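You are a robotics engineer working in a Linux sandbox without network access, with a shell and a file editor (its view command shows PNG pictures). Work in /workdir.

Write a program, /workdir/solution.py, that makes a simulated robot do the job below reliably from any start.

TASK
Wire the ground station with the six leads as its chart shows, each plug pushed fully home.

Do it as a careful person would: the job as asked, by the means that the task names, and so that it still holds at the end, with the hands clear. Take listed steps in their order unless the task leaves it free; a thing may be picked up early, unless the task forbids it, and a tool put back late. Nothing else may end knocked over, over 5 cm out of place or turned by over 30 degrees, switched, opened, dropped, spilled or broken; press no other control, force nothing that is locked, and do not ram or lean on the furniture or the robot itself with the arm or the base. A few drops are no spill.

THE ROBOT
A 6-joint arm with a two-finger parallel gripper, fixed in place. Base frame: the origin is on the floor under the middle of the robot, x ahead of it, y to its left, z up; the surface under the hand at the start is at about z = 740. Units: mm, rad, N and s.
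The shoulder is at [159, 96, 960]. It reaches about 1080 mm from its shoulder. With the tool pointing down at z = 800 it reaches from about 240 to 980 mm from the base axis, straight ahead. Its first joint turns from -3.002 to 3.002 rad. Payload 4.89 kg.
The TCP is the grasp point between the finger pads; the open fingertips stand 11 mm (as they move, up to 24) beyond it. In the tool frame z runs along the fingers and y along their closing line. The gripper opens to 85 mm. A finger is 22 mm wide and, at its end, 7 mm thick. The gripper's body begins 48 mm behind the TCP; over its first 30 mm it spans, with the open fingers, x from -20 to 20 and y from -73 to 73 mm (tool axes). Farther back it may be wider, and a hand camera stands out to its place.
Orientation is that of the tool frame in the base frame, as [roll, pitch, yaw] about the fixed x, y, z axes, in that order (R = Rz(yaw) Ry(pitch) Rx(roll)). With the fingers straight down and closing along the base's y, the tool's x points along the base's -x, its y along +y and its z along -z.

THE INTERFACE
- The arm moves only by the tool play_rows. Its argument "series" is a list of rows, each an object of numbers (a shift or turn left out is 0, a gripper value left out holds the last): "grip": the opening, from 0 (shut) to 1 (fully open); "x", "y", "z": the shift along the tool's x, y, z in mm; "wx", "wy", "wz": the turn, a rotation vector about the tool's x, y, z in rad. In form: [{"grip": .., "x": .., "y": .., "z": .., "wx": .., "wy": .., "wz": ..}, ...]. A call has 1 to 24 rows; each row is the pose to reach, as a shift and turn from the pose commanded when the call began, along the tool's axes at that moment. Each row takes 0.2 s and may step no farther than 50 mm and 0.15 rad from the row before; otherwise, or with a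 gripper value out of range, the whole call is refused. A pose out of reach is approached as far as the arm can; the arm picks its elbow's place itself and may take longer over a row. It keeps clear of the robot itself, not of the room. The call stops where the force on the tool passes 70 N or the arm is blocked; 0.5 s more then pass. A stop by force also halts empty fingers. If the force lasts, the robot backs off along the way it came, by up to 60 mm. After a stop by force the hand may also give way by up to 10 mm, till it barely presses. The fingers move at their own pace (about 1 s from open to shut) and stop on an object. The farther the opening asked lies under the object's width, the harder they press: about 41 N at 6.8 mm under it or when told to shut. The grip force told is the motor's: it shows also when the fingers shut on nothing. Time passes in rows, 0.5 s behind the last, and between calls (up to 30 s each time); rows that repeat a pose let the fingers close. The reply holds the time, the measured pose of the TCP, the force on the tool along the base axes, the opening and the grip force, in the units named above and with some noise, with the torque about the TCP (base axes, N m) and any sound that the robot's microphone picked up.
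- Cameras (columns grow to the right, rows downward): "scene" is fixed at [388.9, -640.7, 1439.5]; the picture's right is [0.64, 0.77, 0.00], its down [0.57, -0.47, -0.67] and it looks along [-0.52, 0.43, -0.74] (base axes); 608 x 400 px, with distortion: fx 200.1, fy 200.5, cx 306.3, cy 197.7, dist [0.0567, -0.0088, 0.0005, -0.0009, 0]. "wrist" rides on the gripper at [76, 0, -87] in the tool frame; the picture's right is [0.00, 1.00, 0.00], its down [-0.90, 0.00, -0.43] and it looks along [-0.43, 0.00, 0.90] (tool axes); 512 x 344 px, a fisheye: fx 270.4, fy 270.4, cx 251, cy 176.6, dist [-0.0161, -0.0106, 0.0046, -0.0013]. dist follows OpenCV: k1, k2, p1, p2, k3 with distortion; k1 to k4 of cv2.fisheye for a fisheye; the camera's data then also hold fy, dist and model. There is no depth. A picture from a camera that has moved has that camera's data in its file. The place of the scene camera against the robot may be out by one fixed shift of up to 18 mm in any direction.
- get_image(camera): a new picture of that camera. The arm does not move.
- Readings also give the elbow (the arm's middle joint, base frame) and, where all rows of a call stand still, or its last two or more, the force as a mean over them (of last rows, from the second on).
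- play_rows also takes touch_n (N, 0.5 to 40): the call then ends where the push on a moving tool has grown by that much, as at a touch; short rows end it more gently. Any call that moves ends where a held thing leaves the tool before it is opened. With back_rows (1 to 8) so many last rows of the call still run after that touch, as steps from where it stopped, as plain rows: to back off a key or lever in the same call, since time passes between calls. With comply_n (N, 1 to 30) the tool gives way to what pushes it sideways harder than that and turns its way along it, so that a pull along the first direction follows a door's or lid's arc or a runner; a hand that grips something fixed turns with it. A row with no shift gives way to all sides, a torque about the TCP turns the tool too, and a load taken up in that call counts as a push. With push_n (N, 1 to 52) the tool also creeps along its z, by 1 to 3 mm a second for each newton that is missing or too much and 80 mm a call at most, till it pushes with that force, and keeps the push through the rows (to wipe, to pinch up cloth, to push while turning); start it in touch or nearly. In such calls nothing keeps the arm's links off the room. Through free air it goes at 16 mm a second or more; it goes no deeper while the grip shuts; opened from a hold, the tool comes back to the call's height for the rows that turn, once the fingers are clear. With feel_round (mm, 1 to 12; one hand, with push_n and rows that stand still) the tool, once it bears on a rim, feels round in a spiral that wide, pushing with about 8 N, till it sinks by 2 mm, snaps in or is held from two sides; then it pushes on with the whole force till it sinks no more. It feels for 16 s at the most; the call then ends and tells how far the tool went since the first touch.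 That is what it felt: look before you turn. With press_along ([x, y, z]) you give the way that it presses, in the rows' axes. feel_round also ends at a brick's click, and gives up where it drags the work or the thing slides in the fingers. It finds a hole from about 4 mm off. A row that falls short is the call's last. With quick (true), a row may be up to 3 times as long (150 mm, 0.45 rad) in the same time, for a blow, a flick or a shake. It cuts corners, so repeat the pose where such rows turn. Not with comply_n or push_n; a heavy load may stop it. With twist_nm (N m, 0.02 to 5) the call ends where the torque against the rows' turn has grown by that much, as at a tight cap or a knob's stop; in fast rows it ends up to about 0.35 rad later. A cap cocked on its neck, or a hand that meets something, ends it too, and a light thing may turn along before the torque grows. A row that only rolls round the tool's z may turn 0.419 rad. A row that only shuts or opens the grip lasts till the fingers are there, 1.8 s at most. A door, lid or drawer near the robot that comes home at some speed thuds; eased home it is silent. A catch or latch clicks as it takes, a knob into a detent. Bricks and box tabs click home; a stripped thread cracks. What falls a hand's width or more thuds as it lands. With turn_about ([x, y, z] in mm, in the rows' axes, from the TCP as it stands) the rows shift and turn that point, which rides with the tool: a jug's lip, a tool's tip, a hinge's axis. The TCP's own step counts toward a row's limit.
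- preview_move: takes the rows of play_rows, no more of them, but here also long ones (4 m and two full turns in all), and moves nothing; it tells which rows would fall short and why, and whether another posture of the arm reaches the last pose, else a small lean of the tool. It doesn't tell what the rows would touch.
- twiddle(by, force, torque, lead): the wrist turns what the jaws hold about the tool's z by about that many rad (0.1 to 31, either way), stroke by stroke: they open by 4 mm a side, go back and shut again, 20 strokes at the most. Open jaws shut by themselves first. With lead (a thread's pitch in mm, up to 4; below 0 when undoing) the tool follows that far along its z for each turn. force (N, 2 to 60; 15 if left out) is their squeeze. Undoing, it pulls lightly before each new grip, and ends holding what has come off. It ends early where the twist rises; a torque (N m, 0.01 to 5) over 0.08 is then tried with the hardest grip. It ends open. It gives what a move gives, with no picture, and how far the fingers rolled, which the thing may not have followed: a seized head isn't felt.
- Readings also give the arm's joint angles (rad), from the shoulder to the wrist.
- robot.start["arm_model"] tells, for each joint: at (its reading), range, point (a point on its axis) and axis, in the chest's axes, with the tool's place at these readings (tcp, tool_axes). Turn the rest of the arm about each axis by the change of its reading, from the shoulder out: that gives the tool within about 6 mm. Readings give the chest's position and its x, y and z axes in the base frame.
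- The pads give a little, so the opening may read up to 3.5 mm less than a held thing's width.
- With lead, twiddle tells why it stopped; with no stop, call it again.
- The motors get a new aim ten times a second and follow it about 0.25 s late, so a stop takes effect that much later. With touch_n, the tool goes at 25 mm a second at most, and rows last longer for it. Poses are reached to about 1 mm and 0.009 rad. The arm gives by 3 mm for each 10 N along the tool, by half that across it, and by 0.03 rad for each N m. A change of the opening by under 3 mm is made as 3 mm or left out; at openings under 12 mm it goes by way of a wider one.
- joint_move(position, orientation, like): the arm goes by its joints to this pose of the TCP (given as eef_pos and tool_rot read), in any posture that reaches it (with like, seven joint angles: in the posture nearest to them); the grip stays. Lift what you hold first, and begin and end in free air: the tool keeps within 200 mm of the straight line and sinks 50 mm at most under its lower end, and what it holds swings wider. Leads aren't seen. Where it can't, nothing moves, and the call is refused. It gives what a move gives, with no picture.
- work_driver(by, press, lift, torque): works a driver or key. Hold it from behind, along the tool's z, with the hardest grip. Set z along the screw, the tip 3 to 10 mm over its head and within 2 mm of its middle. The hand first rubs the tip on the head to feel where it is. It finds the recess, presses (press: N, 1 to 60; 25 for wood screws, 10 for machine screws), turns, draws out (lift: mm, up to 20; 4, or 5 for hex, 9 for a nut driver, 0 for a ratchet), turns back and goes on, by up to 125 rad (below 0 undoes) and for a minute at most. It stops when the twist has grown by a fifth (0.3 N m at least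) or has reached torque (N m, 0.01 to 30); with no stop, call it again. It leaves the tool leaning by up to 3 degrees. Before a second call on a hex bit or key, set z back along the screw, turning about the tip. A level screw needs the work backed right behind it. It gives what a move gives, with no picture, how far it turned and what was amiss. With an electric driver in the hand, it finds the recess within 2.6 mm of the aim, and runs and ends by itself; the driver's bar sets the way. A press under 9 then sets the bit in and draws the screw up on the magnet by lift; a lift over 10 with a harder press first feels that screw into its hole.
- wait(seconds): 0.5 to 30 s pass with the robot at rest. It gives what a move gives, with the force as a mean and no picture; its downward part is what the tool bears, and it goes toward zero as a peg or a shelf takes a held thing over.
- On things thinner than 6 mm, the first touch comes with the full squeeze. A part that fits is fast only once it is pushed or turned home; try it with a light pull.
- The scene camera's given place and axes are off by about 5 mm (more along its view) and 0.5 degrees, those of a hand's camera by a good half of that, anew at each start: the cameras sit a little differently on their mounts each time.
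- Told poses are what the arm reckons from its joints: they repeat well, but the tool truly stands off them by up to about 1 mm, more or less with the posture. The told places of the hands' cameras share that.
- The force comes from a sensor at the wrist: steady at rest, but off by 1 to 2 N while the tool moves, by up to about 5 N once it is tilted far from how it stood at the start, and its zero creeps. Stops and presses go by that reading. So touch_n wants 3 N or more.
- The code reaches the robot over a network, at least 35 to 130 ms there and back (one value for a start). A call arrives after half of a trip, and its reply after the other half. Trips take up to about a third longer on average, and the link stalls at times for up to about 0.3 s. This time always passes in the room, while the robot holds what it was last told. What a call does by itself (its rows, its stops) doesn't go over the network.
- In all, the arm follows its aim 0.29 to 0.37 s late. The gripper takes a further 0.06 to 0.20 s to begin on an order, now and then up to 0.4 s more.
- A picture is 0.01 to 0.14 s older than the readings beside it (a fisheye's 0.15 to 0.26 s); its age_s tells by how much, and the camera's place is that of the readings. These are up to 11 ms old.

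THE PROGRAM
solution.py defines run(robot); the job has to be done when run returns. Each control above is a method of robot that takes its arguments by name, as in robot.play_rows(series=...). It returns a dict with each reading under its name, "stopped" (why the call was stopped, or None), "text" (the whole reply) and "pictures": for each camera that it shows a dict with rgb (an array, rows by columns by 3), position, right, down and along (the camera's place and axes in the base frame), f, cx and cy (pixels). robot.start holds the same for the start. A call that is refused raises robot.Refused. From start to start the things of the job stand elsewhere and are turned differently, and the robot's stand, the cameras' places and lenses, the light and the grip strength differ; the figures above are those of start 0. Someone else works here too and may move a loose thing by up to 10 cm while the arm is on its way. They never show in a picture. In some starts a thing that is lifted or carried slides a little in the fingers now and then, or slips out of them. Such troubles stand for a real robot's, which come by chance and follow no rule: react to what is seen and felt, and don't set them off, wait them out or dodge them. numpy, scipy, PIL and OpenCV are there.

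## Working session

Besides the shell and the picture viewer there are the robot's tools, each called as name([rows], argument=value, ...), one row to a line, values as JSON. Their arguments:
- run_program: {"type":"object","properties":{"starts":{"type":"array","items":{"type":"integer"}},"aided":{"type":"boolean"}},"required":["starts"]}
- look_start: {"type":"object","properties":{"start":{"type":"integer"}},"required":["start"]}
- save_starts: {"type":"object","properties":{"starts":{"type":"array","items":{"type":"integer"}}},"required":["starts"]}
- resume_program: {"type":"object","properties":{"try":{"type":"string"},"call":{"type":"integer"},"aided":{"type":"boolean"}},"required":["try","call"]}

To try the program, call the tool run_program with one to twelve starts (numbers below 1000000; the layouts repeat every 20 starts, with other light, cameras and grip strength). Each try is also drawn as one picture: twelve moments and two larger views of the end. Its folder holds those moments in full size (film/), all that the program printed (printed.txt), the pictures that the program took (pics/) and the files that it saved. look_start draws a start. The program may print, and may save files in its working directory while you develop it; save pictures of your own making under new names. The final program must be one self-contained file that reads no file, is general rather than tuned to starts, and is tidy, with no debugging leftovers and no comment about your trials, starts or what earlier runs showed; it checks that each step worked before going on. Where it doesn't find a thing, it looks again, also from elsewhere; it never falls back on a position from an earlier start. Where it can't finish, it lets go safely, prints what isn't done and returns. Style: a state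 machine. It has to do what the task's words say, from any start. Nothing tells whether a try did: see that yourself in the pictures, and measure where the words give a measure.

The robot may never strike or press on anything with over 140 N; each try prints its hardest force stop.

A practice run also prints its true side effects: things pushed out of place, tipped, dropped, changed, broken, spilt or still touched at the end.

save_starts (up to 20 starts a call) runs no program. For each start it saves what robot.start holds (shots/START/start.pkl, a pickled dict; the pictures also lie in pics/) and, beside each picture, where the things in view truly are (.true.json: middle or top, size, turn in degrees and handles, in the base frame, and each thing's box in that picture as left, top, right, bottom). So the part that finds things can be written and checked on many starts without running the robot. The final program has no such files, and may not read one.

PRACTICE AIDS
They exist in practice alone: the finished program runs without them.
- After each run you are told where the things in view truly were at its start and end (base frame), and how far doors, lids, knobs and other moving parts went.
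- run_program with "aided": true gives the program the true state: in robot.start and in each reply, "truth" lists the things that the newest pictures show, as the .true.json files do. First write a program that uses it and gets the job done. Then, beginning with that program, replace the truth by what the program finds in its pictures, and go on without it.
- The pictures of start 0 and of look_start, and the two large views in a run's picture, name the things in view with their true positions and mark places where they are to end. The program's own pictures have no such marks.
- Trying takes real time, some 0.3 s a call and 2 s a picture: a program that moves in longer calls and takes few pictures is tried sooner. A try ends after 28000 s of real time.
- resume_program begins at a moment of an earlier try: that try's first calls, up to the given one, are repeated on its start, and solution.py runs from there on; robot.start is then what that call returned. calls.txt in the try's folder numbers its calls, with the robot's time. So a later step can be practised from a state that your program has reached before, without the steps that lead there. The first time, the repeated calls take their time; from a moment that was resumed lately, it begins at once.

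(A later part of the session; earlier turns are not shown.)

```bash
cd /workdir && ls . src dev old && cat dev/build.sh && cat src/p0_head.py && cat src/p1_arm.py
```

```text
.:
__pycache__
dev
old
pics
runs
shots
solution.py
src
start0
view

dev:
base.py
build.sh
e1.py
e2.py
e3.py
e4.py
e5.py
e6.py
e7.py
e8.py
exp.py
frames.pkl
kin.py
lib.py
mont.py
pairs.py
sc.py
station.py
sv.py
t1.py
t10.py
t11.py
t12.py
t13.py
t14.py
t15.py
t2.py
t3.py
t4.py
t5.py
t6.py
t7.py
t8.py
t9.py
x1.py

old:
src_v1

src:
p0_head.py
p1_arm.py
p2_station.py
p3_plugs.py
p4_plan.py
p5_job.py
#!/bin/bash
cd /workdir
if [ "$1" = final ]; then cat src/p*.py | grep -v '# DEV$' | cat -s > /tmp/s.py; python3 dev/tidy.py /tmp/s.py > solution.py; else cat src/p*.py > solution.py; fi
python3 -m py_compile solution.py && wc -l solution.py
"""Wire the ground station with its six leads.

The hand camera finds the station and is calibrated on its sockets. From then on all poses are
in the station frame: the origin is on the table under the modem's socket, x points to the back
of the station, y to its left and z up. Lengths are in mm, angles in rad, forces in N.
"""
import functools
import itertools
import math
import pickle  # DEV
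from dataclasses import dataclass

import cv2
import numpy as np
from scipy import ndimage
from scipy.optimize import least_squares
from scipy.spatial.transform import Rotation

X, Y, UP = np.eye(3)
RED, YELLOW, BLUE = "power", "video", "data"

# The station as it is built: each socket's place along the row and the lead it takes.
SOCKETS = {
    "MODEM USB": (0, BLUE),
    "RECEIVER 9V": (-72, RED),
    "RECEIVER OUT": (-108, YELLOW),
    "RECORDER USB": (-172, BLUE),
    "RECORDER IN": (-208, YELLOW),
    "RECORDER OUT": (-242, YELLOW),
    "RECORDER 5V": (-276, RED),
    "POWER 9V": (-336, RED),
    "POWER 5V": (-370, RED),
    "POWER 12V": (-404, RED),
    "MONITOR IN": (-476, YELLOW),
    "MONITOR 12V": (-518, RED),
}
# The chart, in working order: the data lead needs the most room, and the long links arch over others.
CHART = [
    ("MODEM USB", "RECORDER USB"),
    ("MONITOR 12V", "POWER 12V"),
    ("POWER 5V", "RECORDER 5V"),
    ("RECORDER IN", "RECEIVER OUT"),
    ("MONITOR IN", "RECORDER OUT"),
    ("POWER 9V", "RECEIVER 9V"),
]
UNITS = [  # from y, to y, colour
    (-25, 25, (175, 160, 140)),
    (-131, -49, (50, 75, 130)),
    (-299, -149, (105, 95, 95)),
    (-425, -315, (85, 130, 85)),
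    (-557, -441, (70, 62, 60)),
]
PAINT = {RED: (200, 60, 50), YELLOW: (220, 180, 60), BLUE: (55, 85, 160)}
WOOD = (190, 145, 95)
TABLE_Z = 740.0  # in the base frame, roughly
SOCKET_Z = 43.0
UNIT_FRONT, UNIT_BACK = -25.0, 39.0

# A plug, from its shoulder: the pin ahead of it, the body and the strain relief behind it.
BODY, RELIEF, CORD = 26.0, 11.0, 3.5
WIDTH = {RED: 12.0, YELLOW: 12.0, BLUE: 16.0}
THICKNESS = {RED: 12.0, YELLOW: 12.0, BLUE: 8.0}
PIN = {RED: 9.0, YELLOW: 14.0, BLUE: 12.0}
PAIR_GAP = 44.0  # between the two plugs of a lead as it is laid out

FULL_OPENING = 85.0
FINGER_END, FINGER_HALF = 24.2, 11.0
CAMERA_AT = np.array([76.0, 0.0, -87.0])
CAMERA_AIM = np.array([-0.33, 0.0, 0.944])  # the middle of the view above the fingers
HALF_TURN = np.diag([-1.0, -1.0, 1.0])


# ---------------------------------------------------------------- geometry

def norm(v):
    return float(np.linalg.norm(v))


def unit(v):
    return np.asarray(v, float) / norm(v)


def turn(vector):
    """The matrix of a rotation vector."""
    return cv2.Rodrigues(np.asarray(vector, float))[0]


def turn_vector(matrix):
    return Rotation.from_matrix(matrix).as_rotvec()


def swing(a, b):
    """The least rotation vector that takes direction a to direction b."""
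    axis = np.cross(a, b)
    return axis * math.atan2(norm(axis), a @ b) / max(norm(axis), 1e-9)


def wrap(angle):
    return (angle + math.pi) % math.tau - math.pi


def toward(heading):
    return np.array([math.cos(heading), math.sin(heading), 0.0])


def heading_of(v):
    return math.atan2(v[1], v[0])


def tool_frame(heading, tilt):
    """Fingers down and tilted toward the heading, with the camera on the side behind them."""
    y = np.cross(UP, toward(heading))
    z = toward(heading) * math.sin(tilt) - UP * math.cos(tilt)
    return np.column_stack([np.cross(y, z), y, z])


def grid(origin, a, b, along_a, along_b):
    return origin + np.asarray(along_a)[:, None, None] * a + np.asarray(along_b)[None, :, None] * b


def socket_at(name):
    return np.array([0.0, SOCKETS[name][0], SOCKET_Z])


def seat_of(name):
    """The middle of a plug that is home in the socket."""
    return socket_at(name) + UP * BODY / 2


def look_pose(target, rot, distance):
    """The tool's place from which, turned by rot, the camera sees the target at that distance."""
    return target - rot @ (CAMERA_AIM * distance + CAMERA_AT), rot


def hand_sections(opening):
    """Cross-sections (z, half x, inner y, outer y) of one finger and its links, tip first."""
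    half = opening / 2
    end = FINGER_END - 13 * (opening / FULL_OPENING) ** 2
    return [(end, 11, half, half + 7), (end - 37, 11, half, half + 15),
            (end - 45, 18, half - 4, half + 24), (-48, 20, 0, 60 + half * 0.3), (-78, 20, 0, 62)]


# ---------------------------------------------------------------- camera

class View:
    """A picture, with its lens and the camera's pose in the working frame."""

    def __init__(self, picture, frame, mount=np.zeros(6), hand=None):
        origin, axes = frame
        rot = np.column_stack([picture["right"], picture["down"], picture["along"]])
        self.rgb = picture["rgb"]
        self.pos = (picture["position"] + rot @ mount[:3] - origin) @ axes
        self.rot = axes.T @ rot @ turn(mount[3:] / 100)
        self.focal = np.array([picture["f"], picture["fy"]])
        self.centre = np.array([picture["cx"], picture["cy"]])
        self.fisheye = picture["model"] == "fisheye"
        self.dist = np.r_[picture["dist"][:4 if self.fisheye else 2][::-1], 1.0]
        self.hand = hand
        self.colours = None

    def project(self, points):
        q = (points - self.pos) @ self.rot
        r = np.hypot(q[..., 0], q[..., 1]) + 1e-9
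        angle = np.arctan2(r, q[..., 2]) if self.fisheye else r / np.maximum(q[..., 2], 1)
        scale = angle * np.polyval(self.dist, np.minimum(angle, 1.8) ** 2) / r
        return q[..., :2] * scale[..., None] * self.focal + self.centre

    def ray(self, pixels):
        """The directions in which the hand camera sees these pixels."""
        m = (pixels - self.centre) / self.focal
        angle = bent = np.hypot(m[..., 0], m[..., 1]) + 1e-9
        for _ in range(5):
            angle = bent / np.polyval(self.dist, angle ** 2)
        side = m * (np.sin(angle) / bent)[..., None]
        return np.concatenate([side, np.cos(angle)[..., None]], -1) @ self.rot.T

    def at_height(self, pixels, z):
        ray = self.ray(pixels)
        return self.pos + ray * ((z - self.pos[2]) / ray[..., 2])[..., None]

    def sample(self, image, points):
        """The image's values where a 2-d array of points is seen; zero outside the picture."""
        return cv2.remap(image, self.project(points).astype(np.float32), None, cv2.INTER_LINEAR)


# ---------------------------------------------------------------- arm

class Kinematics:
    """The arm's joints, from the model that the robot gives, in the working frame."""

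    def __init__(self, start, frame):
        model = start["arm_model"]
        chest = frame[1].T @ np.array(start["chest axes"]).T
        offset = (start["chest position"] - frame[0]) @ frame[1]
        self.joints = [i for i, axis in enumerate(model["axis"]) if np.any(axis)]
        self.zero = np.array(model["at"])[self.joints]
        self.limits = np.array(model["range"])[self.joints]
        self.points = np.array(model["point"])[self.joints] @ chest.T + offset
        self.axes = np.array([unit(model["axis"][i]) for i in self.joints]) @ chest.T
        self.tcp = chest @ model["tcp"] + offset
        self.tool = chest @ np.array(model["tool_axes"]).T

    def forward(self, q):
        """The tool's position and axes, and each joint's point and axis."""
        rot, shift, points, axes = np.eye(3), np.zeros(3), [], []
        for point, axis, angle in zip(self.points, self.axes, q - self.zero):
            points.append(rot @ point + shift)
            axes.append(rot @ axis)
            rot = rot @ turn(axis * angle)
            shift = points[-1] - rot @ point
        return rot @ self.tcp + shift, rot @ self.tool, np.array(points), np.array(axes)

    def follow(self, q, pos, rot):
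        """The joint angles near q that reach the pose, whatever their limits, or None."""
        for _ in range(40):
            p, r, points, axes = self.forward(q)
            error = np.r_[(pos - p) / 300, cv2.Rodrigues(rot @ r.T)[0].ravel()]
            if np.abs(error).max() < 2e-3:
                return q
            jacobian = np.vstack([np.cross(axes, p - points).T / 300, axes.T])
            step = jacobian.T @ np.linalg.solve(jacobian @ jacobian.T + 1e-3 * np.eye(6), error)
            q = q + step * min(1, 0.4 / np.abs(step).max())
        return None

    def bearing(self, pos):
        return heading_of(pos - self.points[0])

    def solve(self, pos, rot):
        """The joint angles that reach the pose in the arm's usual posture, or None."""
        q = self.zero.copy()
        q[0] += wrap(self.bearing(pos) - self.bearing(self.tcp))
        r = self.forward(q)[1]
        q = self.follow(q, pos, turn(swing(r[:, 2], rot[:, 2])) @ r)
        if q is not None:
            roll = self.forward(q)[1].T @ rot
            q[5] = wrap(q[5] + math.atan2(roll[1, 0], roll[0, 0]))
        return q

    def allows(self, q, margin=0.03):
        return (q is not None and np.all(q > self.limits[:, 0] + margin)
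                and np.all(q < self.limits[:, 1] - margin))

    def raised(self, pose, pos):
        """The tool at pos with its fingers down, and its last joint about as it is at the pose."""
        q = self.solve(*pose)
        rot = turn(swing(pose[1][:, 2], -UP)) @ pose[1]
        q = q if q is None else self.follow(q, pos, rot)
        return pos, rot if q is None else self.forward(np.r_[q[:5], np.clip(q[5], -2.9, 2.9)])[1]

    def through(self, corners, step=40):
        """Poses on straight lines through the corners, turning as the joints would, or None."""
        angles = [self.solve(*corner) for corner in corners]
        if angles[0] is None or not all(self.allows(q, 0.01) for q in angles[1:]):
            return None
        poses = [corners[0]]
        for (a, q0), (b, q1) in itertools.pairwise(zip(corners, angles)):
            n = max(1, math.ceil(norm(b[0] - a[0]) / step), math.ceil(norm(q1[3:] - q0[3:]) / 0.12))
            for f in np.arange(1, n + 1) / n:
                rot = self.forward(q0 + (q1 - q0) * f)[1] if f < 1 else b[1]
                poses += between(poses[-1], (a[0] + (b[0] - a[0]) * f, rot), step + 1, 0.148)
        return poses[1:]


class Blocked(Exception):
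    """A move through free air did not arrive."""


def between(a, b, step, angle=0.13):
    """Evenly spaced poses on the straight way from pose a (left out) to pose b."""
    spin = turn_vector(b[1] @ a[1].T)
    n = max(1, math.ceil(norm(b[0] - a[0]) / step), math.ceil(norm(spin) / angle))
    return [(a[0] + (b[0] - a[0]) * k / n, turn(spin * k / n) @ a[1]) for k in range(1, n + 1)]


class Arm:
    """Moves the tool through poses (position, axes) of the working frame."""

    def __init__(self, robot):
        self.robot = robot
        self.reply = robot.start
        self.mount = np.zeros(6)
        self.use_frame(np.zeros(3), np.eye(3))

    def use_frame(self, origin, axes):
        self.frame = (origin, axes)
        self.kin = Kinematics(self.robot.start, self.frame)
        self.read(self.reply)
        self.aim = self.pose

    def read(self, reply):
        origin, axes = self.frame
        self.reply = reply
        self.pose = ((reply["eef_pos"] - origin) @ axes,
                     axes.T @ Rotation.from_euler("xyz", reply["tool_rot"]).as_matrix())
        self.force = np.array(reply.get("mean force") or reply["contact_force"]) @ axes
        self.opening = reply["gripper_width"]
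        self.q = np.array(reply["joint angles"])[self.kin.joints]

    def rows(self, poses, opening=None):
        pos, rot = self.aim
        rows = []
        for p, r in poses:
            values = np.r_[(p - pos) @ rot, turn_vector(rot.T @ r)].tolist()
            rows.append(dict(zip(("x", "y", "z", "wx", "wy", "wz"), values)))
            if opening is not None:
                rows[-1]["grip"] = float(opening / FULL_OPENING)
        return rows

    def play(self, poses, opening=None, **options):
        """One call of the robot. Returns why it was stopped, or None."""
        self.read(self.robot.play_rows(series=self.rows(poses, opening), **options))
        self.aim = self.pose if self.reply["stopped"] else poses[-1]
        return self.reply["stopped"]

    def move(self, poses, opening=None, rest=2, **options):
        """Follow the poses through free air and come to rest at the last."""
        poses = poses + [poses[-1]] * rest
        for i in range(0, len(poses), 20):
            stopped = self.play(poses[i:i + 20], opening, **options)
            missed = (norm(self.aim[0] - self.pose[0]) > 8
                      or norm(turn_vector(self.aim[1].T @ self.pose[1])) > 0.06)
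            if stopped or missed:
                self.aim = self.pose
                raise Blocked(stopped or "the arm fell short")
        self.aim = self.pose

    def reaches(self, poses):
        """Whether the robot can follow these poses without meeting itself or a joint's stop."""
        keep = np.unique(np.linspace(0, len(poses) - 1, 24).round().astype(int))
        try:
            reply = self.robot.preview_move(series=self.rows([poses[i] for i in keep]))
        except self.robot.Refused:
            return False
        return reply["text"].startswith("every row is in reach")

    def overhead(self, goal):
        """Corners from here to the goal by way of the travelling height."""
        ends = [self.kin.raised(pose, np.r_[pose[0][:2], TRAVEL_Z]) for pose in (self.aim, goal)
                if pose[0][2] < TRAVEL_Z - 30]
        return ends + [goal]

    def go(self, corners, opening=None, step=45, **options):
        """Travel through the corners if the arm can; tells whether it did."""
        way = self.kin.through([self.aim] + corners, step)
        if way is None or not self.reaches(way):
            return False
        self.move(way, opening, **options)
        return True

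    def picture(self):
        reply = self.robot.get_image(camera="wrist")
        self.truth = reply.get("truth")  # DEV
        return reply["pictures"]["wrist"]

    def view(self):
        picture = self.picture()
        view = View(picture, self.frame, self.mount, (self.pose, self.opening))
        view.truth, view.frame = self.truth, self.frame  # DEV
        return view
```

```bash
cd /workdir && cat src/p2_station.py
```

```text
# ---------------------------------------------------------------- finding the station

def lab(rgb):
    return cv2.cvtColor(rgb.astype(np.float32) / 255, cv2.COLOR_RGB2Lab)


def station_frame(modem, heading):
    return modem - UP * SOCKET_Z, turn(UP * heading)


def find_station(view, middle):
    """Match the row of units around that place: (score, the modem's socket, heading)."""
    cell = 3.0
    xs, ys = np.arange(-36, 48, cell), np.arange(-570, 36, cell)
    x, y = np.meshgrid(xs, ys, indexing="ij")
    model = np.full(x.shape + (3,), WOOD, np.uint8)
    for low, high, colour in UNITS:
        model[(y > low) & (y < high) & (x > UNIT_FRONT) & (x < UNIT_BACK)] = colour
    for place, kind in SOCKETS.values():
        model[np.hypot(x, y - place) < 7.5] = PAINT[kind]
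    model, image = (cv2.GaussianBlur(lab(i) * np.float32([0.4, 1, 1]), (0, 0), 1) for i in (model, view.rgb))
    middle = np.r_[middle[:2], TABLE_Z + SOCKET_Z]
    span = np.arange(-660, 660, cell)

    def match(heading):
        a, b = toward(heading), toward(heading + math.pi / 2)
        scores = cv2.matchTemplate(view.sample(image, grid(middle, a, b, span, span)), model,
                                   cv2.TM_CCOEFF_NORMED)
        _, score, _, (j, i) = cv2.minMaxLoc(scores)
        return score, middle + (span[i] - xs[0]) * a + (span[j] - ys[0]) * b, heading

    rough = max(map(match, np.radians(np.arange(0, 360, 5))), key=lambda m: m[0])[2]
    return max(map(match, rough + np.radians(np.arange(-3, 3.1, 0.5))), key=lambda m: m[0])


def find_ring(view, image, name, reach):
    """The pixel at the middle of an empty socket's coloured ring, or None."""
    cell, kind, place = 0.25, SOCKETS[name][1], socket_at(name)
    inside = np.all(np.abs(view.project(place) - view.centre) < view.centre - 20)
    if not inside or unit(view.pos - place)[2] < 0.45:
        return None
    x, y = np.abs(np.mgrid[-12:12.1:cell, -12:12.1:cell])
    if kind == BLUE:
        ring = (x < 6.3) & (y < 10) & ~((x < 3.3) & (y < 7))
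    else:
        ring = (np.hypot(x, y) < 7.5) & (np.hypot(x, y) > 3.9)
    channel = image @ np.float32({RED: (0, 1, 0), YELLOW: (0.5, 0, 1), BLUE: (0, 0, -1)}[kind])
    span = np.arange(-12 - reach, 12.1 + reach, cell)
    scores = cv2.matchTemplate(view.sample(channel, grid(place, X, Y, span, span)),
                               cv2.GaussianBlur(ring.astype(np.float32), (0, 0), 0.8 / cell),
                               cv2.TM_CCOEFF_NORMED)
    _, score, _, (j, i) = cv2.minMaxLoc(scores)
    if score < 0.72 or min(i, j) == 0 or max(i, j) == len(scores) - 1:
        return None
    di, dj = ((a - c) / (a - 2 * b + c) / 2 for a, b, c in (scores[i - 1:i + 2, j], scores[i, j - 1:j + 2]))
    return view.project(place + np.array([(i + di) * cell - reach, (j + dj) * cell - reach, 0]))


def calibrate(pictures, frame):
    """Fit the station's frame and the camera's mount to the rings in the pictures, or give None."""
    def unpack(x):
        return (frame[0] + x[:3], turn(UP * x[3] / 100) @ frame[1]), x[4:]

    def errors(x, rings):
        views = [View(picture, *unpack(x)) for picture in pictures]
        return np.concatenate([views[k].project(place) - pixel for k, place, pixel in rings]
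                              + [x[4:7] / 10, x[7:] / 2])

    x = np.zeros(10)
    for reach in (10, 3):
        rings = []
        for k, picture in enumerate(pictures):
            view, image = View(picture, *unpack(x)), lab(picture["rgb"])
            found = [(k, socket_at(name), find_ring(view, image, name, reach)) for name in SOCKETS]
            rings += [ring for ring in found if ring[2] is not None]
        if len(rings) < 15:
            return None
        fit = least_squares(errors, x, args=(rings,), loss="soft_l1", f_scale=0.5)
        x = fit.x
    return unpack(x) if np.median(np.abs(fit.fun)) < 0.5 else None
```

```bash
cd /workdir && cat src/p3_plugs.py
```

```text
# ---------------------------------------------------------------- finding the plugs

@dataclass
class Plug:
    """The middle of a plug's body and its axes: toward the pin, across the width, across the thickness."""
    kind: str
    pos: np.ndarray
    rot: np.ndarray
    match: float = 0.0

    @property
    def axis(self):
        return self.rot[:, 0]

    def along(self, distance):
        return self.pos + self.axis * distance

    def __repr__(self):  # DEV
        return "%s(%.1f %.1f %.1f h%.0f t%.0f r%.0f m%.2f)" % (self.kind[0], *self.pos, math.degrees(heading_of(self.axis)), math.degrees(math.asin(-self.axis[2])), math.degrees(math.atan(self.rot[2, 1] / self.rot[2, 2])), self.match)  # DEV


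def plug_axes(heading, dip=0.0, roll=0.0):
    return turn(UP * heading) @ turn(Y * dip) @ turn(X * roll)


def unhidden(view):
    """1 where a picture shows the room, 0 on the fingers and in the lens's dark corners."""
    (pos, rot), opening = view.hand
    mask = np.zeros(view.rgb.shape[:2], np.uint8)
    cv2.circle(mask, view.centre.astype(int).tolist(), 268, 1, -1)
    for side in (-1, 1):
        rings = [np.array([[x * half, y * side, z] for x in (-1, 0, 1) for y in (inner - 1, outer + 1)])
                 for z, half, inner, outer in hand_sections(opening)]
        for pair in itertools.pairwise(rings):
            outline = view.project(np.vstack(pair) @ rot.T + pos).astype(np.int32)
            cv2.fillConvexPoly(mask, cv2.convexHull(outline), 0)
    return cv2.erode(mask, np.ones((7, 7), np.uint8)).astype(np.float32)


def colours(view):
    """For each kind of lead, how much of each pixel has its colour, judged against the wood."""
    if view.colours is None:
        rgb = cv2.GaussianBlur(view.rgb.astype(np.float32), (0, 0), 0.6)
        log = np.log(rgb + 12)
        a, b = log[..., 0] - log[..., 1], log[..., 1] - log[..., 2]
        wood = (rgb[..., 0] > 80) & (rgb[..., 0] < 245) & (a > 0.08) & (a < 0.34) & (b > 0.17) & (b < 0.45)
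        a0, b0 = (np.median(a[wood]), np.median(b[wood])) if wood.sum() > 3000 else (0.2, 0.3)
        a, b = a - a0, b - b0
        lit = np.clip((rgb - 20) / 25, 0, 1)
        burnt = np.clip((rgb - 238) / 10, 0, 1)
        green = cv2.dilate(np.minimum(-0.22 - a, b + 0.25).clip(0) * (1 - burnt[..., 0]), np.ones((5, 5), np.uint8))
        yellow = b - 1.5 * np.maximum(a, -0.16 * (1 - burnt[..., 0])) - 3 * green
        yellow = (yellow - 0.07) * (1 + burnt[..., 0])
        around = cv2.medianBlur(view.rgb, 41).astype(np.float32)
        shine = np.maximum((185 - rgb[..., 2]) / 25, (243 - around[..., 1]) / 8 * (around[..., 0] > 220) * (rgb[..., 2] < 240))
        yellow = np.maximum(yellow, 0.35 * np.clip((rgb[..., 1] - 248) / 4, 0, 1) * shine.clip(0, 1))
        signals = {RED: ((a - 0.5 * b.clip(0) - 0.1) * lit[..., 0], 0.25),
                   YELLOW: (yellow * lit[..., 0], 0.19),
                   BLUE: ((-a - b - 0.5) * lit[..., 2], 0.25)}
        view.colours = {}
        for kind, (signal, faint) in signals.items():
            peak = cv2.dilate(signal, np.ones((5, 5), np.uint8))
            view.colours[kind] = np.clip(signal / np.clip(peak, faint, 2.2 * faint), 0, 1).astype(np.float32)
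        view.open = unhidden(view)
    return view.colours


def seen(views, kind, points):
    """Per view, the lead's colour at a 2-d array of points; NaN where the view doesn't show them."""
    values = [view.sample(colours(view)[kind], points) for view in views]
    return np.array([np.where(view.sample(view.open, points) > 0.99, value, np.nan)
                     for view, value in zip(views, values)])


def outline_gap(kind, pos, rot, origins, rays):
    """By how much each ray misses the coloured part of a plug (below 0: it hits)."""
    r = rays @ rot
    o = (origins - pos) @ rot
    slant = np.abs(r)
    across = np.sqrt(np.maximum(1 - r * r, 1e-4))
    gaps = []
    body = np.array([BODY, WIDTH[kind] - 0.6, THICKNESS[kind] - 0.6]) / 2
    for middle, half, rounding in ((0, body - 2, 2), (-BODY / 2 - 2, (2, 0, 0), 3.4), (-BODY / 2 - 10, (7, 0, 0), 2.2)):
        reach = slant @ np.array([[0, half[2], half[1]], [half[2], 0, half[0]], [half[1], half[0], 0]])
        gap = (np.abs(np.cross(o - X * middle, r)) - reach) / across
        gaps.append(gap.max(1) - rounding)
    return np.min(gaps, 0)


class Outline:
    """The pixels round a place in several views, to which the outline of a plug is fitted."""

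    def __init__(self, views, kind, place, in_hand=False):
        self.kind, parts = kind, []
        for view in views:
            image, distance = colours(view)[kind], norm(place - view.pos)
            size = distance / view.focal[0]
            span = np.arange(-30 / size, 30 / size, 1 if in_hand else max(1, round(0.9 / size))).round()
            pixels = (view.project(place).round() + np.dstack(np.meshgrid(span, span))).reshape(-1, 2)
            pixels = pixels[np.all((pixels >= 0) & (pixels < image.shape[::-1]), 1)]
            column, row = pixels.astype(int).T
            keep = (view.open[row, column] > 0) | in_hand
            shown = view.sample(view.open, grid(place, X, Y, (-7, 0, 7), (-7, 0, 7))).mean()
            if in_hand or shown > 0.8 and distance < 520:
                n = keep.sum()
                parts.append((np.tile(view.pos, (n, 1)), view.ray(pixels[keep]), image[row, column][keep],
                              np.full(n, 0.25 + 0.4 * size), np.full(n, len(parts))))
        self.views = len(parts)
        if parts:
            self.origins, self.rays, self.values, self.blur, self.index = map(np.concatenate, zip(*parts))

    def gap(self, pos, rot, keep=slice(None)):
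        return outline_gap(self.kind, pos, rot, self.origins[keep], self.rays[keep])

    def match(self, pos, rot, keep=slice(None)):
        """The colour inside the outline less that just outside it: 1 is a perfect match."""
        gap, values, index = self.gap(pos, rot, keep), self.values[keep], self.index[keep]
        inside, outside = (np.bincount(index, values * zone, self.views) / (np.bincount(index, zone, self.views) + 1)
                           for zone in (gap < -0.4, (gap > 1) & (gap < 4.5)))
        return float(np.mean(np.sort(inside - outside)[self.views > 2:]))

    def fit(self, pos, rot, free=np.eye(6)):
        """Shift and turn a plug, in the ways that the rows of free allow, till its outline fits."""
        def place(x):
            x = x @ free
            return pos + x[:3], turn(x[3:] / 12) @ rot

        def errors(x):
            cover = 0.5 - 0.5 * np.tanh(self.gap(*place(x), keep) / (2 * blur))
            return np.r_[cover - self.values[keep], 0.1 * x]

        for reach, soft in ((8, 1.0), (4, 0.0)):
            keep = np.flatnonzero(self.gap(pos, rot) < reach)
            blur = self.blur[keep] + soft
            pos, rot = place(least_squares(errors, np.zeros(len(free)), loss="soft_l1", f_scale=0.3,
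                                           ftol=1e-3, max_nfev=12).x)
        return Plug(self.kind, pos, rot, self.match(pos, rot))

    def search(self, place):
        """The plug that best explains the pixels, however it is turned."""
        rough = slice(None, None, 5)
        turns = [plug_axes(heading, dip) for dip in (-0.5, 0, 0.5, 1.0, 1.45)
                 for heading in np.arange(0, math.tau, math.tau / 16)]
        rot = max(turns, key=lambda r: self.match(place, r, rough))
        best = self.fit(place, rot)
        others = [best.rot @ HALF_TURN, best.rot @ turn(X * (math.pi / 2 if self.kind == BLUE else math.pi / 4))]
        return max([best] + [self.fit(best.pos, r) for r in others], key=lambda plug: plug.match)


def thick_places(views, kind):
    """Points in space where several views show a patch of the colour that is thicker than a cord."""
    heights = np.arange(5.0, 120, 3)
    places = []
    for view in views:
        thick = cv2.distanceTransform((colours(view)[kind] * view.open > 0.5).astype(np.uint8), cv2.DIST_L2, 5)
        ridge = cv2.GaussianBlur(thick, (0, 0), 2.5)
        rows, columns = np.nonzero((ridge == cv2.dilate(ridge, np.ones((9, 9), np.uint8))) & (thick > 2))
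        for row, column in zip(rows, columns):
            ray = view.ray(np.array([column, row], float))
            line = view.pos + ray * ((heights - view.pos[2]) / ray[2])[:, None]
            distance = norm(line[0] - view.pos)
            if ray[2] > -0.3 or distance > 520 or not 3.6 < thick[row, column] * distance / view.focal[0] < 15:
                continue
            patch = line[:, None] + np.array([[0, 0, 0], [3, 0, 0], [-3, 0, 0], [0, 3, 0], [0, -3, 0]])
            others = np.ma.masked_invalid(seen([v for v in views if v is not view], kind, patch).mean(2))
            scores = (others.mean(0) - 0.15 / np.maximum(others.count(0), 1)).filled(0) - heights * 0.002
            scores[~may_hold_plug(line)] = 0
            if scores.max() > 0.4:
                places.append((scores.max(), line[scores.argmax()]))
    return [place for _, place in sorted(places, key=lambda p: -p[0])]


def may_hold_plug(points):
    """Whether these points lie on the bench, outside the units and not right on a socket."""
    x, y, z = points.T
    in_unit = (x > UNIT_FRONT - 2) & (x < UNIT_BACK + 2) & (y > UNITS[-1][0]) & (y < UNITS[0][1]) & (z < SOCKET_Z + 2)
    behind = (x > 30) & (z > 60) | (x > 75) & (y > -560)
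    return (x > -380) & (x < 200) & (y > -800) & (y < 130) & ~in_unit & ~behind


def settle(outline, plug):
    """Refit a plug that is all but flat on the table as lying there."""
    roll, height = (math.pi / 2, WIDTH[BLUE] / 2) if abs(plug.rot[2, 1]) > 0.7 and plug.kind == BLUE else (0, THICKNESS[plug.kind] / 2)
    if plug.pos[2] > height + 2.5 or abs(plug.axis[2]) > 0.14:
        return plug
    flat = outline.fit(np.r_[plug.pos[:2], height], plug_axes(heading_of(plug.axis), 0, roll), np.eye(6)[[0, 1, 5]])
    return flat if flat.match > plug.match - 0.04 else plug


def overlap(a, b):
    return np.all(np.abs((a.pos - b.pos) @ b.rot) < (BODY - 2, 8, 14))


def find_plugs(views, kind, near=None):
    """The plugs of a kind that the views show, best match first."""
    plugs, tried = [], []
    for place in thick_places(views, kind):
        if near is not None and norm(place - near) > 45:
            continue
        if any(norm(place - plug.pos) < 15 for plug in plugs) or any(norm(place - p) < 6 for p in tried):
            continue
        tried.append(place)
        outline = Outline(views, kind, place)
        if outline.views < 2:
            continue
        plug = settle(outline, outline.search(place))
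        if plug.match > 0.55 and plug.pos[2] > 0 and may_hold_plug(np.array([plug.along(-10), plug.along(10)])).all():
            plugs.append(plug)
    plugs.sort(key=lambda plug: -plug.match)
    return [plug for i, plug in enumerate(plugs) if not any(overlap(plug, other) for other in plugs[:i])]
```

```bash
cd /workdir && cat src/p4_plan.py
```

```text
# ---------------------------------------------------------------- planning

FIXTURES = [  # boxes (low corner, high corner) that the hand keeps out of
    ((-900, -1500, -100), (900, 900, 0)),                                  # table
    ((-38, -572, 0), (52, 38, 7)),                                         # board
    ((UNIT_FRONT, UNITS[-1][0], 0), (UNIT_BACK, UNITS[0][1], SOCKET_Z)),   # units
    ((40, -128, 0), (78, 10, 120)),                                        # aerials
    ((35, -560, 0), (72, -438, 118)),                                      # screen
    ((80, -540, 0), (400, 10, 100)),                                       # chart
    ((105, -540, 0), (400, 10, 200)),
    ((135, -540, 0), (400, 10, 300)),
    ((330, -1500, 0), (900, 900, 900)),                                    # wall
]
PICK_GAP, RELEASE_GAP = 16.0, 9.0  # how much wider than the plug the fingers open
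TRAVEL_Z = 280.0  # above the loops of the leads
HANG_Z = 390.0    # a lead that is held this high hangs free
LIFT = 35.0


@functools.cache
def hand_points(opening):
    """Points of the hand in the tool frame, each with the room that it needs."""
    points = []
    for near, far in itertools.pairwise(np.array(hand_sections(opening))):
        for z, x, inner, outer in np.linspace(near, far, 4, endpoint=False):
            room = 0.5 + min(5, 0.12 * (FINGER_END - z))
            points += [(x * a, y * b, z, room) for a in (-1, 0, 1) for b in (-1, 1)
                       for y in np.linspace(inner, outer, 2 if z > -15 else 4)]
    points += [(0, 0, z, 46) for z in range(-110, -220, -25)]
    points += [(0, 0, -242, 66), (82, 0, -100, 30), (55, 0, -112, 16)]
    points += [(-48, y, z, 14) for y in (-12, 12) for z in (-82, -108)]
    return np.array(points)


def clearance(points, room, boxes):
    low, high = boxes[:, 0, None], boxes[:, 1, None]
    outside = np.maximum(low - points, points - high)
    return (np.linalg.norm(outside.clip(0), axis=-1) + outside.max(-1).clip(None, 0)).min(0) - room


@dataclass
class Grasp:
    """A pose of the tool on a plug, and the plug as it then sits in the tool frame."""
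    pose: tuple
    held: Plug
    width: float
    cost: float = 0.0


@dataclass
class Plan:
    """How a plug is taken and carried: to a socket, with the tool turned by lean, or to a spot on the table."""
    grasp: Grasp
    corners: list
    cost: float
    lean: float = None
    spot: Plug = None


def shifted(pose, shift):
    return pose[0] + shift, pose[1]


def tool_for(held, pos, rot):
    """The tool's pose that puts the held plug at pos, turned by rot."""
    tool = rot @ held.rot.T
    return pos - tool @ held.pos, tool


def over_socket(held, name, lean, height):
    """The tool's pose, pointing toward the heading lean, with the pin's tip at that height over the socket."""
    return tool_for(held, seat_of(name) + UP * (height + PIN[held.kind]), plug_axes(lean + math.pi, math.pi / 2))


def approach_of(pose):
    """The way in to a grasp: a pose to look from, one just over the plug, and the grasp."""
    return [shifted(pose, UP * 35 - pose[1][:, 2] * 45), shifted(pose, UP * 12 - pose[1][:, 2] * 10), pose]


def withdrawal(pose):
    """The way out from a seated plug: back along the fingers, then toward the front."""
    first = shifted(pose, UP * 8 - pose[1][:, 2] * 40)
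    return [first, shifted(first, UP * 15 - X * 40)]


def make_grasp(plug, slope, skew=0.0, roll=0.0, camera_ahead=True, floor=0.0):
    """Fingers at that slope to the plug, from behind it; the plug turns by skew and roll as they shut."""
    dip = math.asin(np.clip(-plug.axis[2], -1, 1))
    rot = plug_axes(heading_of(plug.axis), dip) @ turn(UP * skew) @ turn(X * roll)
    on_edge = plug.kind == BLUE and abs(plug.rot[:, 1] @ rot[:, 2]) > 0.6
    width, height = (THICKNESS[BLUE], WIDTH[BLUE]) if on_edge else (WIDTH[plug.kind], THICKNESS[plug.kind])
    tool = rot @ turn(Y * (slope - math.pi / 2)) @ np.diag([1.0, -1, -1])
    side = 1 if slope < math.pi / 2 else -1
    back = side * min(2.5 + 2 * FINGER_HALF * math.sin(slope) - BODY / 2, 11)
    pos = plug.pos - rot[:, 0] * back - rot[:, 2] * max(height / 2, 6) - tool @ [-side * FINGER_HALF, 0, FINGER_END]
    lowest = (pos[2] + tool[2, 2] * FINGER_END - abs(tool[2, 0]) * FINGER_HALF
              - abs(tool[2, 1]) * ((width + PICK_GAP) / 2 + 7))
    pos = pos + rot[:, 2] * max(0, floor + 1 - lowest) / max(rot[2, 2], 0.5)
    if not camera_ahead:
        tool = tool @ HALF_TURN
    held = Plug(plug.kind, (plug.pos - pos) @ tool, tool.T @ rot)
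    depth = (plug.pos - pos - tool @ [-side * FINGER_HALF * (1 if camera_ahead else -1), 0, FINGER_END]) @ rot[:, 2]
    return Grasp((pos, tool), held, width, 0.7 * max(0, 4 - depth) + 20 * (depth < -2.5))


class Planner:
    """Chooses grasps and paths that keep the hand and wrist clear of the station."""

    def __init__(self, arm, plugged, views, plugs):
        self.arm, self.kin, self.views, self.plugs = arm, arm.kin, views, plugs
        standing = [(socket_at(name) - (7, 8, 0), socket_at(name) + (7, 8, BODY + RELIEF)) for name in plugged]
        self.boxes = np.array(FIXTURES + standing, float)

    def hand_fits(self, poses, opening):
        hand = hand_points(opening)
        return all(clearance(hand[:, :3] @ rot.T + pos, hand[:, 3], self.boxes).min() >= 0 for pos, rot in poses)

    def arm_fits(self, poses):
        """Whether the joints can follow the poses, with the wrist clear."""
        q = self.kin.solve(*poses[0])
        for pose in poses:
            q = q if q is None else self.kin.follow(q, *pose)
            if not self.kin.allows(q) or clearance(self.kin.forward(q)[2][3:5], 62, self.boxes).min() < 0:
                return False
        return True

    def allows(self, grasp, corners):
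        """Whether the plug can be fetched and carried through the corners, as the robot itself judges too."""
        way_in = approach_of(grasp.pose)
        path = self.kin.through([grasp.pose] + corners, 25)
        if path is None or not self.hand_fits(path[2::2], grasp.width) or not self.arm_fits(way_in + path[::2]):
            return False
        travel = self.kin.through([self.arm.aim] + self.arm.overhead(way_in[0]))
        return travel is not None and self.arm.reaches(travel[::6] + way_in * 3 + path[::2] + path[-1:])

    def clutter(self, points):
        """How much of these points on the table is covered by leads."""
        return float(sum(np.ma.masked_invalid(seen(self.views, kind, points)).min(0).filled(0).mean()
                         for kind in PAINT))

    def in_the_way(self, plug, skew):
        """How much of other leads lies where the fingers come down and shut."""
        rot = plug_axes(heading_of(plug.axis) + skew)
        side = WIDTH[plug.kind] / 2 + np.arange(3.5, PICK_GAP / 2 + 9, 1.5)
        points = grid(np.r_[plug.pos[:2], CORD / 2], rot[:, 0], rot[:, 1], np.arange(-17, 9, 2.0), np.r_[-side, side])
        others = [other for other in self.plugs if norm(other.pos - plug.pos) > 8]
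        return self.clutter(points) + sum(np.linalg.norm(points - other.pos, axis=-1).min() < 11 for other in others)

    def grasps(self, plug, slopes, sides, rng):
        """The grasps with room for the hand, about the best first. Chance varies them from try to try."""
        skews = {skew: self.in_the_way(plug, skew) for skew in (0, 0.07, -0.07, 0.15, -0.15, 0.3, -0.3)}
        options = [(abs(slope - slopes[0]) * 4 + abs(skew) * 5 + abs(roll) * 7 + 12 * skews[skew] + rng(),
                    slope, skew, roll, ahead)
                   for slope in slopes for skew in skews for roll in (0, 0.15, -0.15, 0.35, -0.35) for ahead in sides]
        for cost, slope, skew, roll, ahead in sorted(options):
            for floor in ((0, CORD, 7, SOCKET_Z), (CORD - 0.7, 7, SOCKET_Z))[skews[skew] > 0.04]:
                grasp = make_grasp(plug, slope, skew, roll, ahead, floor)
                if grasp.cost < 20 and self.hand_fits(approach_of(grasp.pose)[::-1], grasp.width + PICK_GAP):
                    if self.arm_fits(approach_of(grasp.pose)):
                        grasp.cost += cost
                        yield grasp
                    break

    def leans(self, grasp, name, other):
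        """The headings, best first, from which the hand can push the plug into the socket and get away."""
        if grasp.held.kind != BLUE:
            leans = (0, 0.2, -0.2, 0.4, -0.4, 0.7, -0.7)
        elif grasp.width == WIDTH[BLUE]:
            leans = (0,)
        else:
            leans = np.array([1, -1]) * math.copysign(math.pi / 2, SOCKETS[other][0] - SOCKETS[name][0])
        for lean in leans:
            down = [over_socket(grasp.held, name, lean, height) for height in (12, -PIN[grasp.held.kind])]
            down += withdrawal(down[-1])
            if self.hand_fits(down, grasp.width + RELEASE_GAP) and self.arm_fits(down):
                yield lean

    def way_to_socket(self, held, name, lean):
        """The last corners of every carry: in from the front, which pushes the loops of other leads back."""
        hover = over_socket(held, name, lean, 12)
        return [shifted(hover, UP * 14 - X * 55), hover]

    def landing(self, plug, name, way):
        """Where along the row a hanging lead is let down, so that its free plug lies clear of other leads."""
        others = sorted((other for other in self.plugs if norm(other.pos - plug.pos) > 8),
                        key=lambda other: norm(other.pos - plug.pos) + 500 * (other.kind != plug.kind))[1:]
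        lines = np.array([other.along(d) for other in others for d in range(20, -180, -20)] + [UP * 999])

        def cost(y):
            gaps = np.linalg.norm(lines - (-170, y - way * 60, 0), axis=1)
            return np.exp(-(gaps / 45) ** 2).sum() + ((y - SOCKETS[name][0]) / 70) ** 2 + max(0, y - way * 60 + 90) / 10
        return min(SOCKETS[name][0] + np.arange(-100, 101, 10), key=cost)

    def hangs(self, plug, start, name, other):
        """Ways to lift a whole lead till it hangs, and to let it down with its free plug well out in front."""
        way = 1 if SOCKETS[other][0] < SOCKETS[name][0] else -1
        y = self.landing(plug, name, way)
        top = self.kin.raised(start, np.array([np.clip(start[0][0], -170, -130), min(start[0][1], -40), HANG_Z]))
        for x, tilt in ((-180, 0.6), (-165, 0.35), (-135, 0.2)):
            rot = tool_frame(self.kin.bearing(np.array([x, y, 0])), tilt)
            yield [top, (np.array([x, y, HANG_Z]), rot @ turn(UP * 1.6 * way)),
                   (np.array([x + 15, y, 210]), rot @ turn(UP * self.arm.variant * way))]

    def swings(self, start, name, lean):
        """Ways to turn the free plug of a lead upright, within the reach of its cord."""
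        y = (start[0][1] + SOCKETS[name][0]) / 2
        for x, tilt in ((-125, 0.5), (-100, 0.25)):
            yield [(np.array([x, y, 115]), tool_frame(lean * 0.7, tilt))]

    def direct(self, plug, name, other, anchored, rng):
        """The plan to take a plug to its socket at one go, or None. anchored: its other end is in."""
        tried = 0
        for grasp in itertools.islice(self.grasps(plug, np.radians([54, 49, 58, 44, 38, 32]), (True,), rng), 60):
            lifted = shifted(grasp.pose, UP * LIFT)
            for lean in itertools.islice(self.leans(grasp, name, other), 2):
                for way in self.swings(lifted, name, lean) if anchored else self.hangs(plug, lifted, name, other):
                    corners = [lifted] + way + self.way_to_socket(grasp.held, name, lean)
                    if self.allows(grasp, corners):
                        return Plan(grasp, corners, grasp.cost + 0.3 * lean ** 2, lean=lean)
                    tried += 1
            if tried > 40:
                break
        return None

    def spots(self, plug, anchor):
        """Free places on the table, best first, from which a plug can be taken to a socket."""
        spots = []
        for x, dy, heading in itertools.product((-110, -145, -180), range(-120, 121, 30), np.arange(-8, 8) * math.pi / 8):
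            y = np.clip((plug.pos if anchor is None else anchor)[1] + dy, -640, -30)
            spot = Plug(plug.kind, np.array([x, y, THICKNESS[plug.kind] / 2]), plug_axes(heading))
            cost = norm(spot.pos - plug.pos) / 80 + abs(wrap(heading - heading_of(plug.axis)))
            if anchor is not None:
                away = (spot.pos - anchor) * (1, 1, 0)
                cost += abs(norm(away) - 190) / 25 + 2.5 * abs(wrap(heading - heading_of(away)))
            if norm(spot.pos - plug.pos) > 30 or spot.axis @ plug.axis < 0.8:
                spots.append((cost, spot))

        def crowding(spot):
            points = grid(spot.pos * (1, 1, 0.4), spot.axis, spot.rot[:, 1], np.arange(-40, 30, 3.0), np.arange(-24, 25, 3.0))
            return 15 * self.clutter(points)
        spots = sorted(spots, key=lambda s: s[0])[:60]
        return [spot for _, spot in sorted(spots, key=lambda s: s[0] + crowding(s[1]))]

    def way_to_spot(self, held, start, spot):
        """Corners from start over to where the held plug lies just above the spot."""
        pos, rot = tool_for(held, spot.pos, spot.rot)
        lowest = pos[2] + rot[2, 2] * FINGER_END - abs(rot[2, 0]) * FINGER_HALF
        end = (pos + UP * max(1.5, 2 - lowest), rot)
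        return [shifted(start, UP * LIFT), shifted(end, UP * max(LIFT, start[0][2] - end[0][2])), end]

    def restage(self, plug, anchor, rng):
        """The plan to lay a plug down where it is easier to take, or None."""
        slopes = np.radians([80, 65, 52, 100, 115, 130, 40])
        grasps = list(itertools.islice(self.grasps(plug, slopes, (True, False), rng), 8))
        for spot in self.spots(plug, anchor)[:25 * bool(grasps)]:
            again = make_grasp(spot, 0.9)
            if self.hand_fits(approach_of(again.pose), 30) and self.allows(again, [shifted(again.pose, UP * LIFT)]):
                for grasp in grasps:
                    corners = self.way_to_spot(grasp.held, grasp.pose, spot)
                    if self.allows(grasp, corners):
                        return Plan(grasp, corners, grasp.cost + 8, spot=spot)
        return None
```

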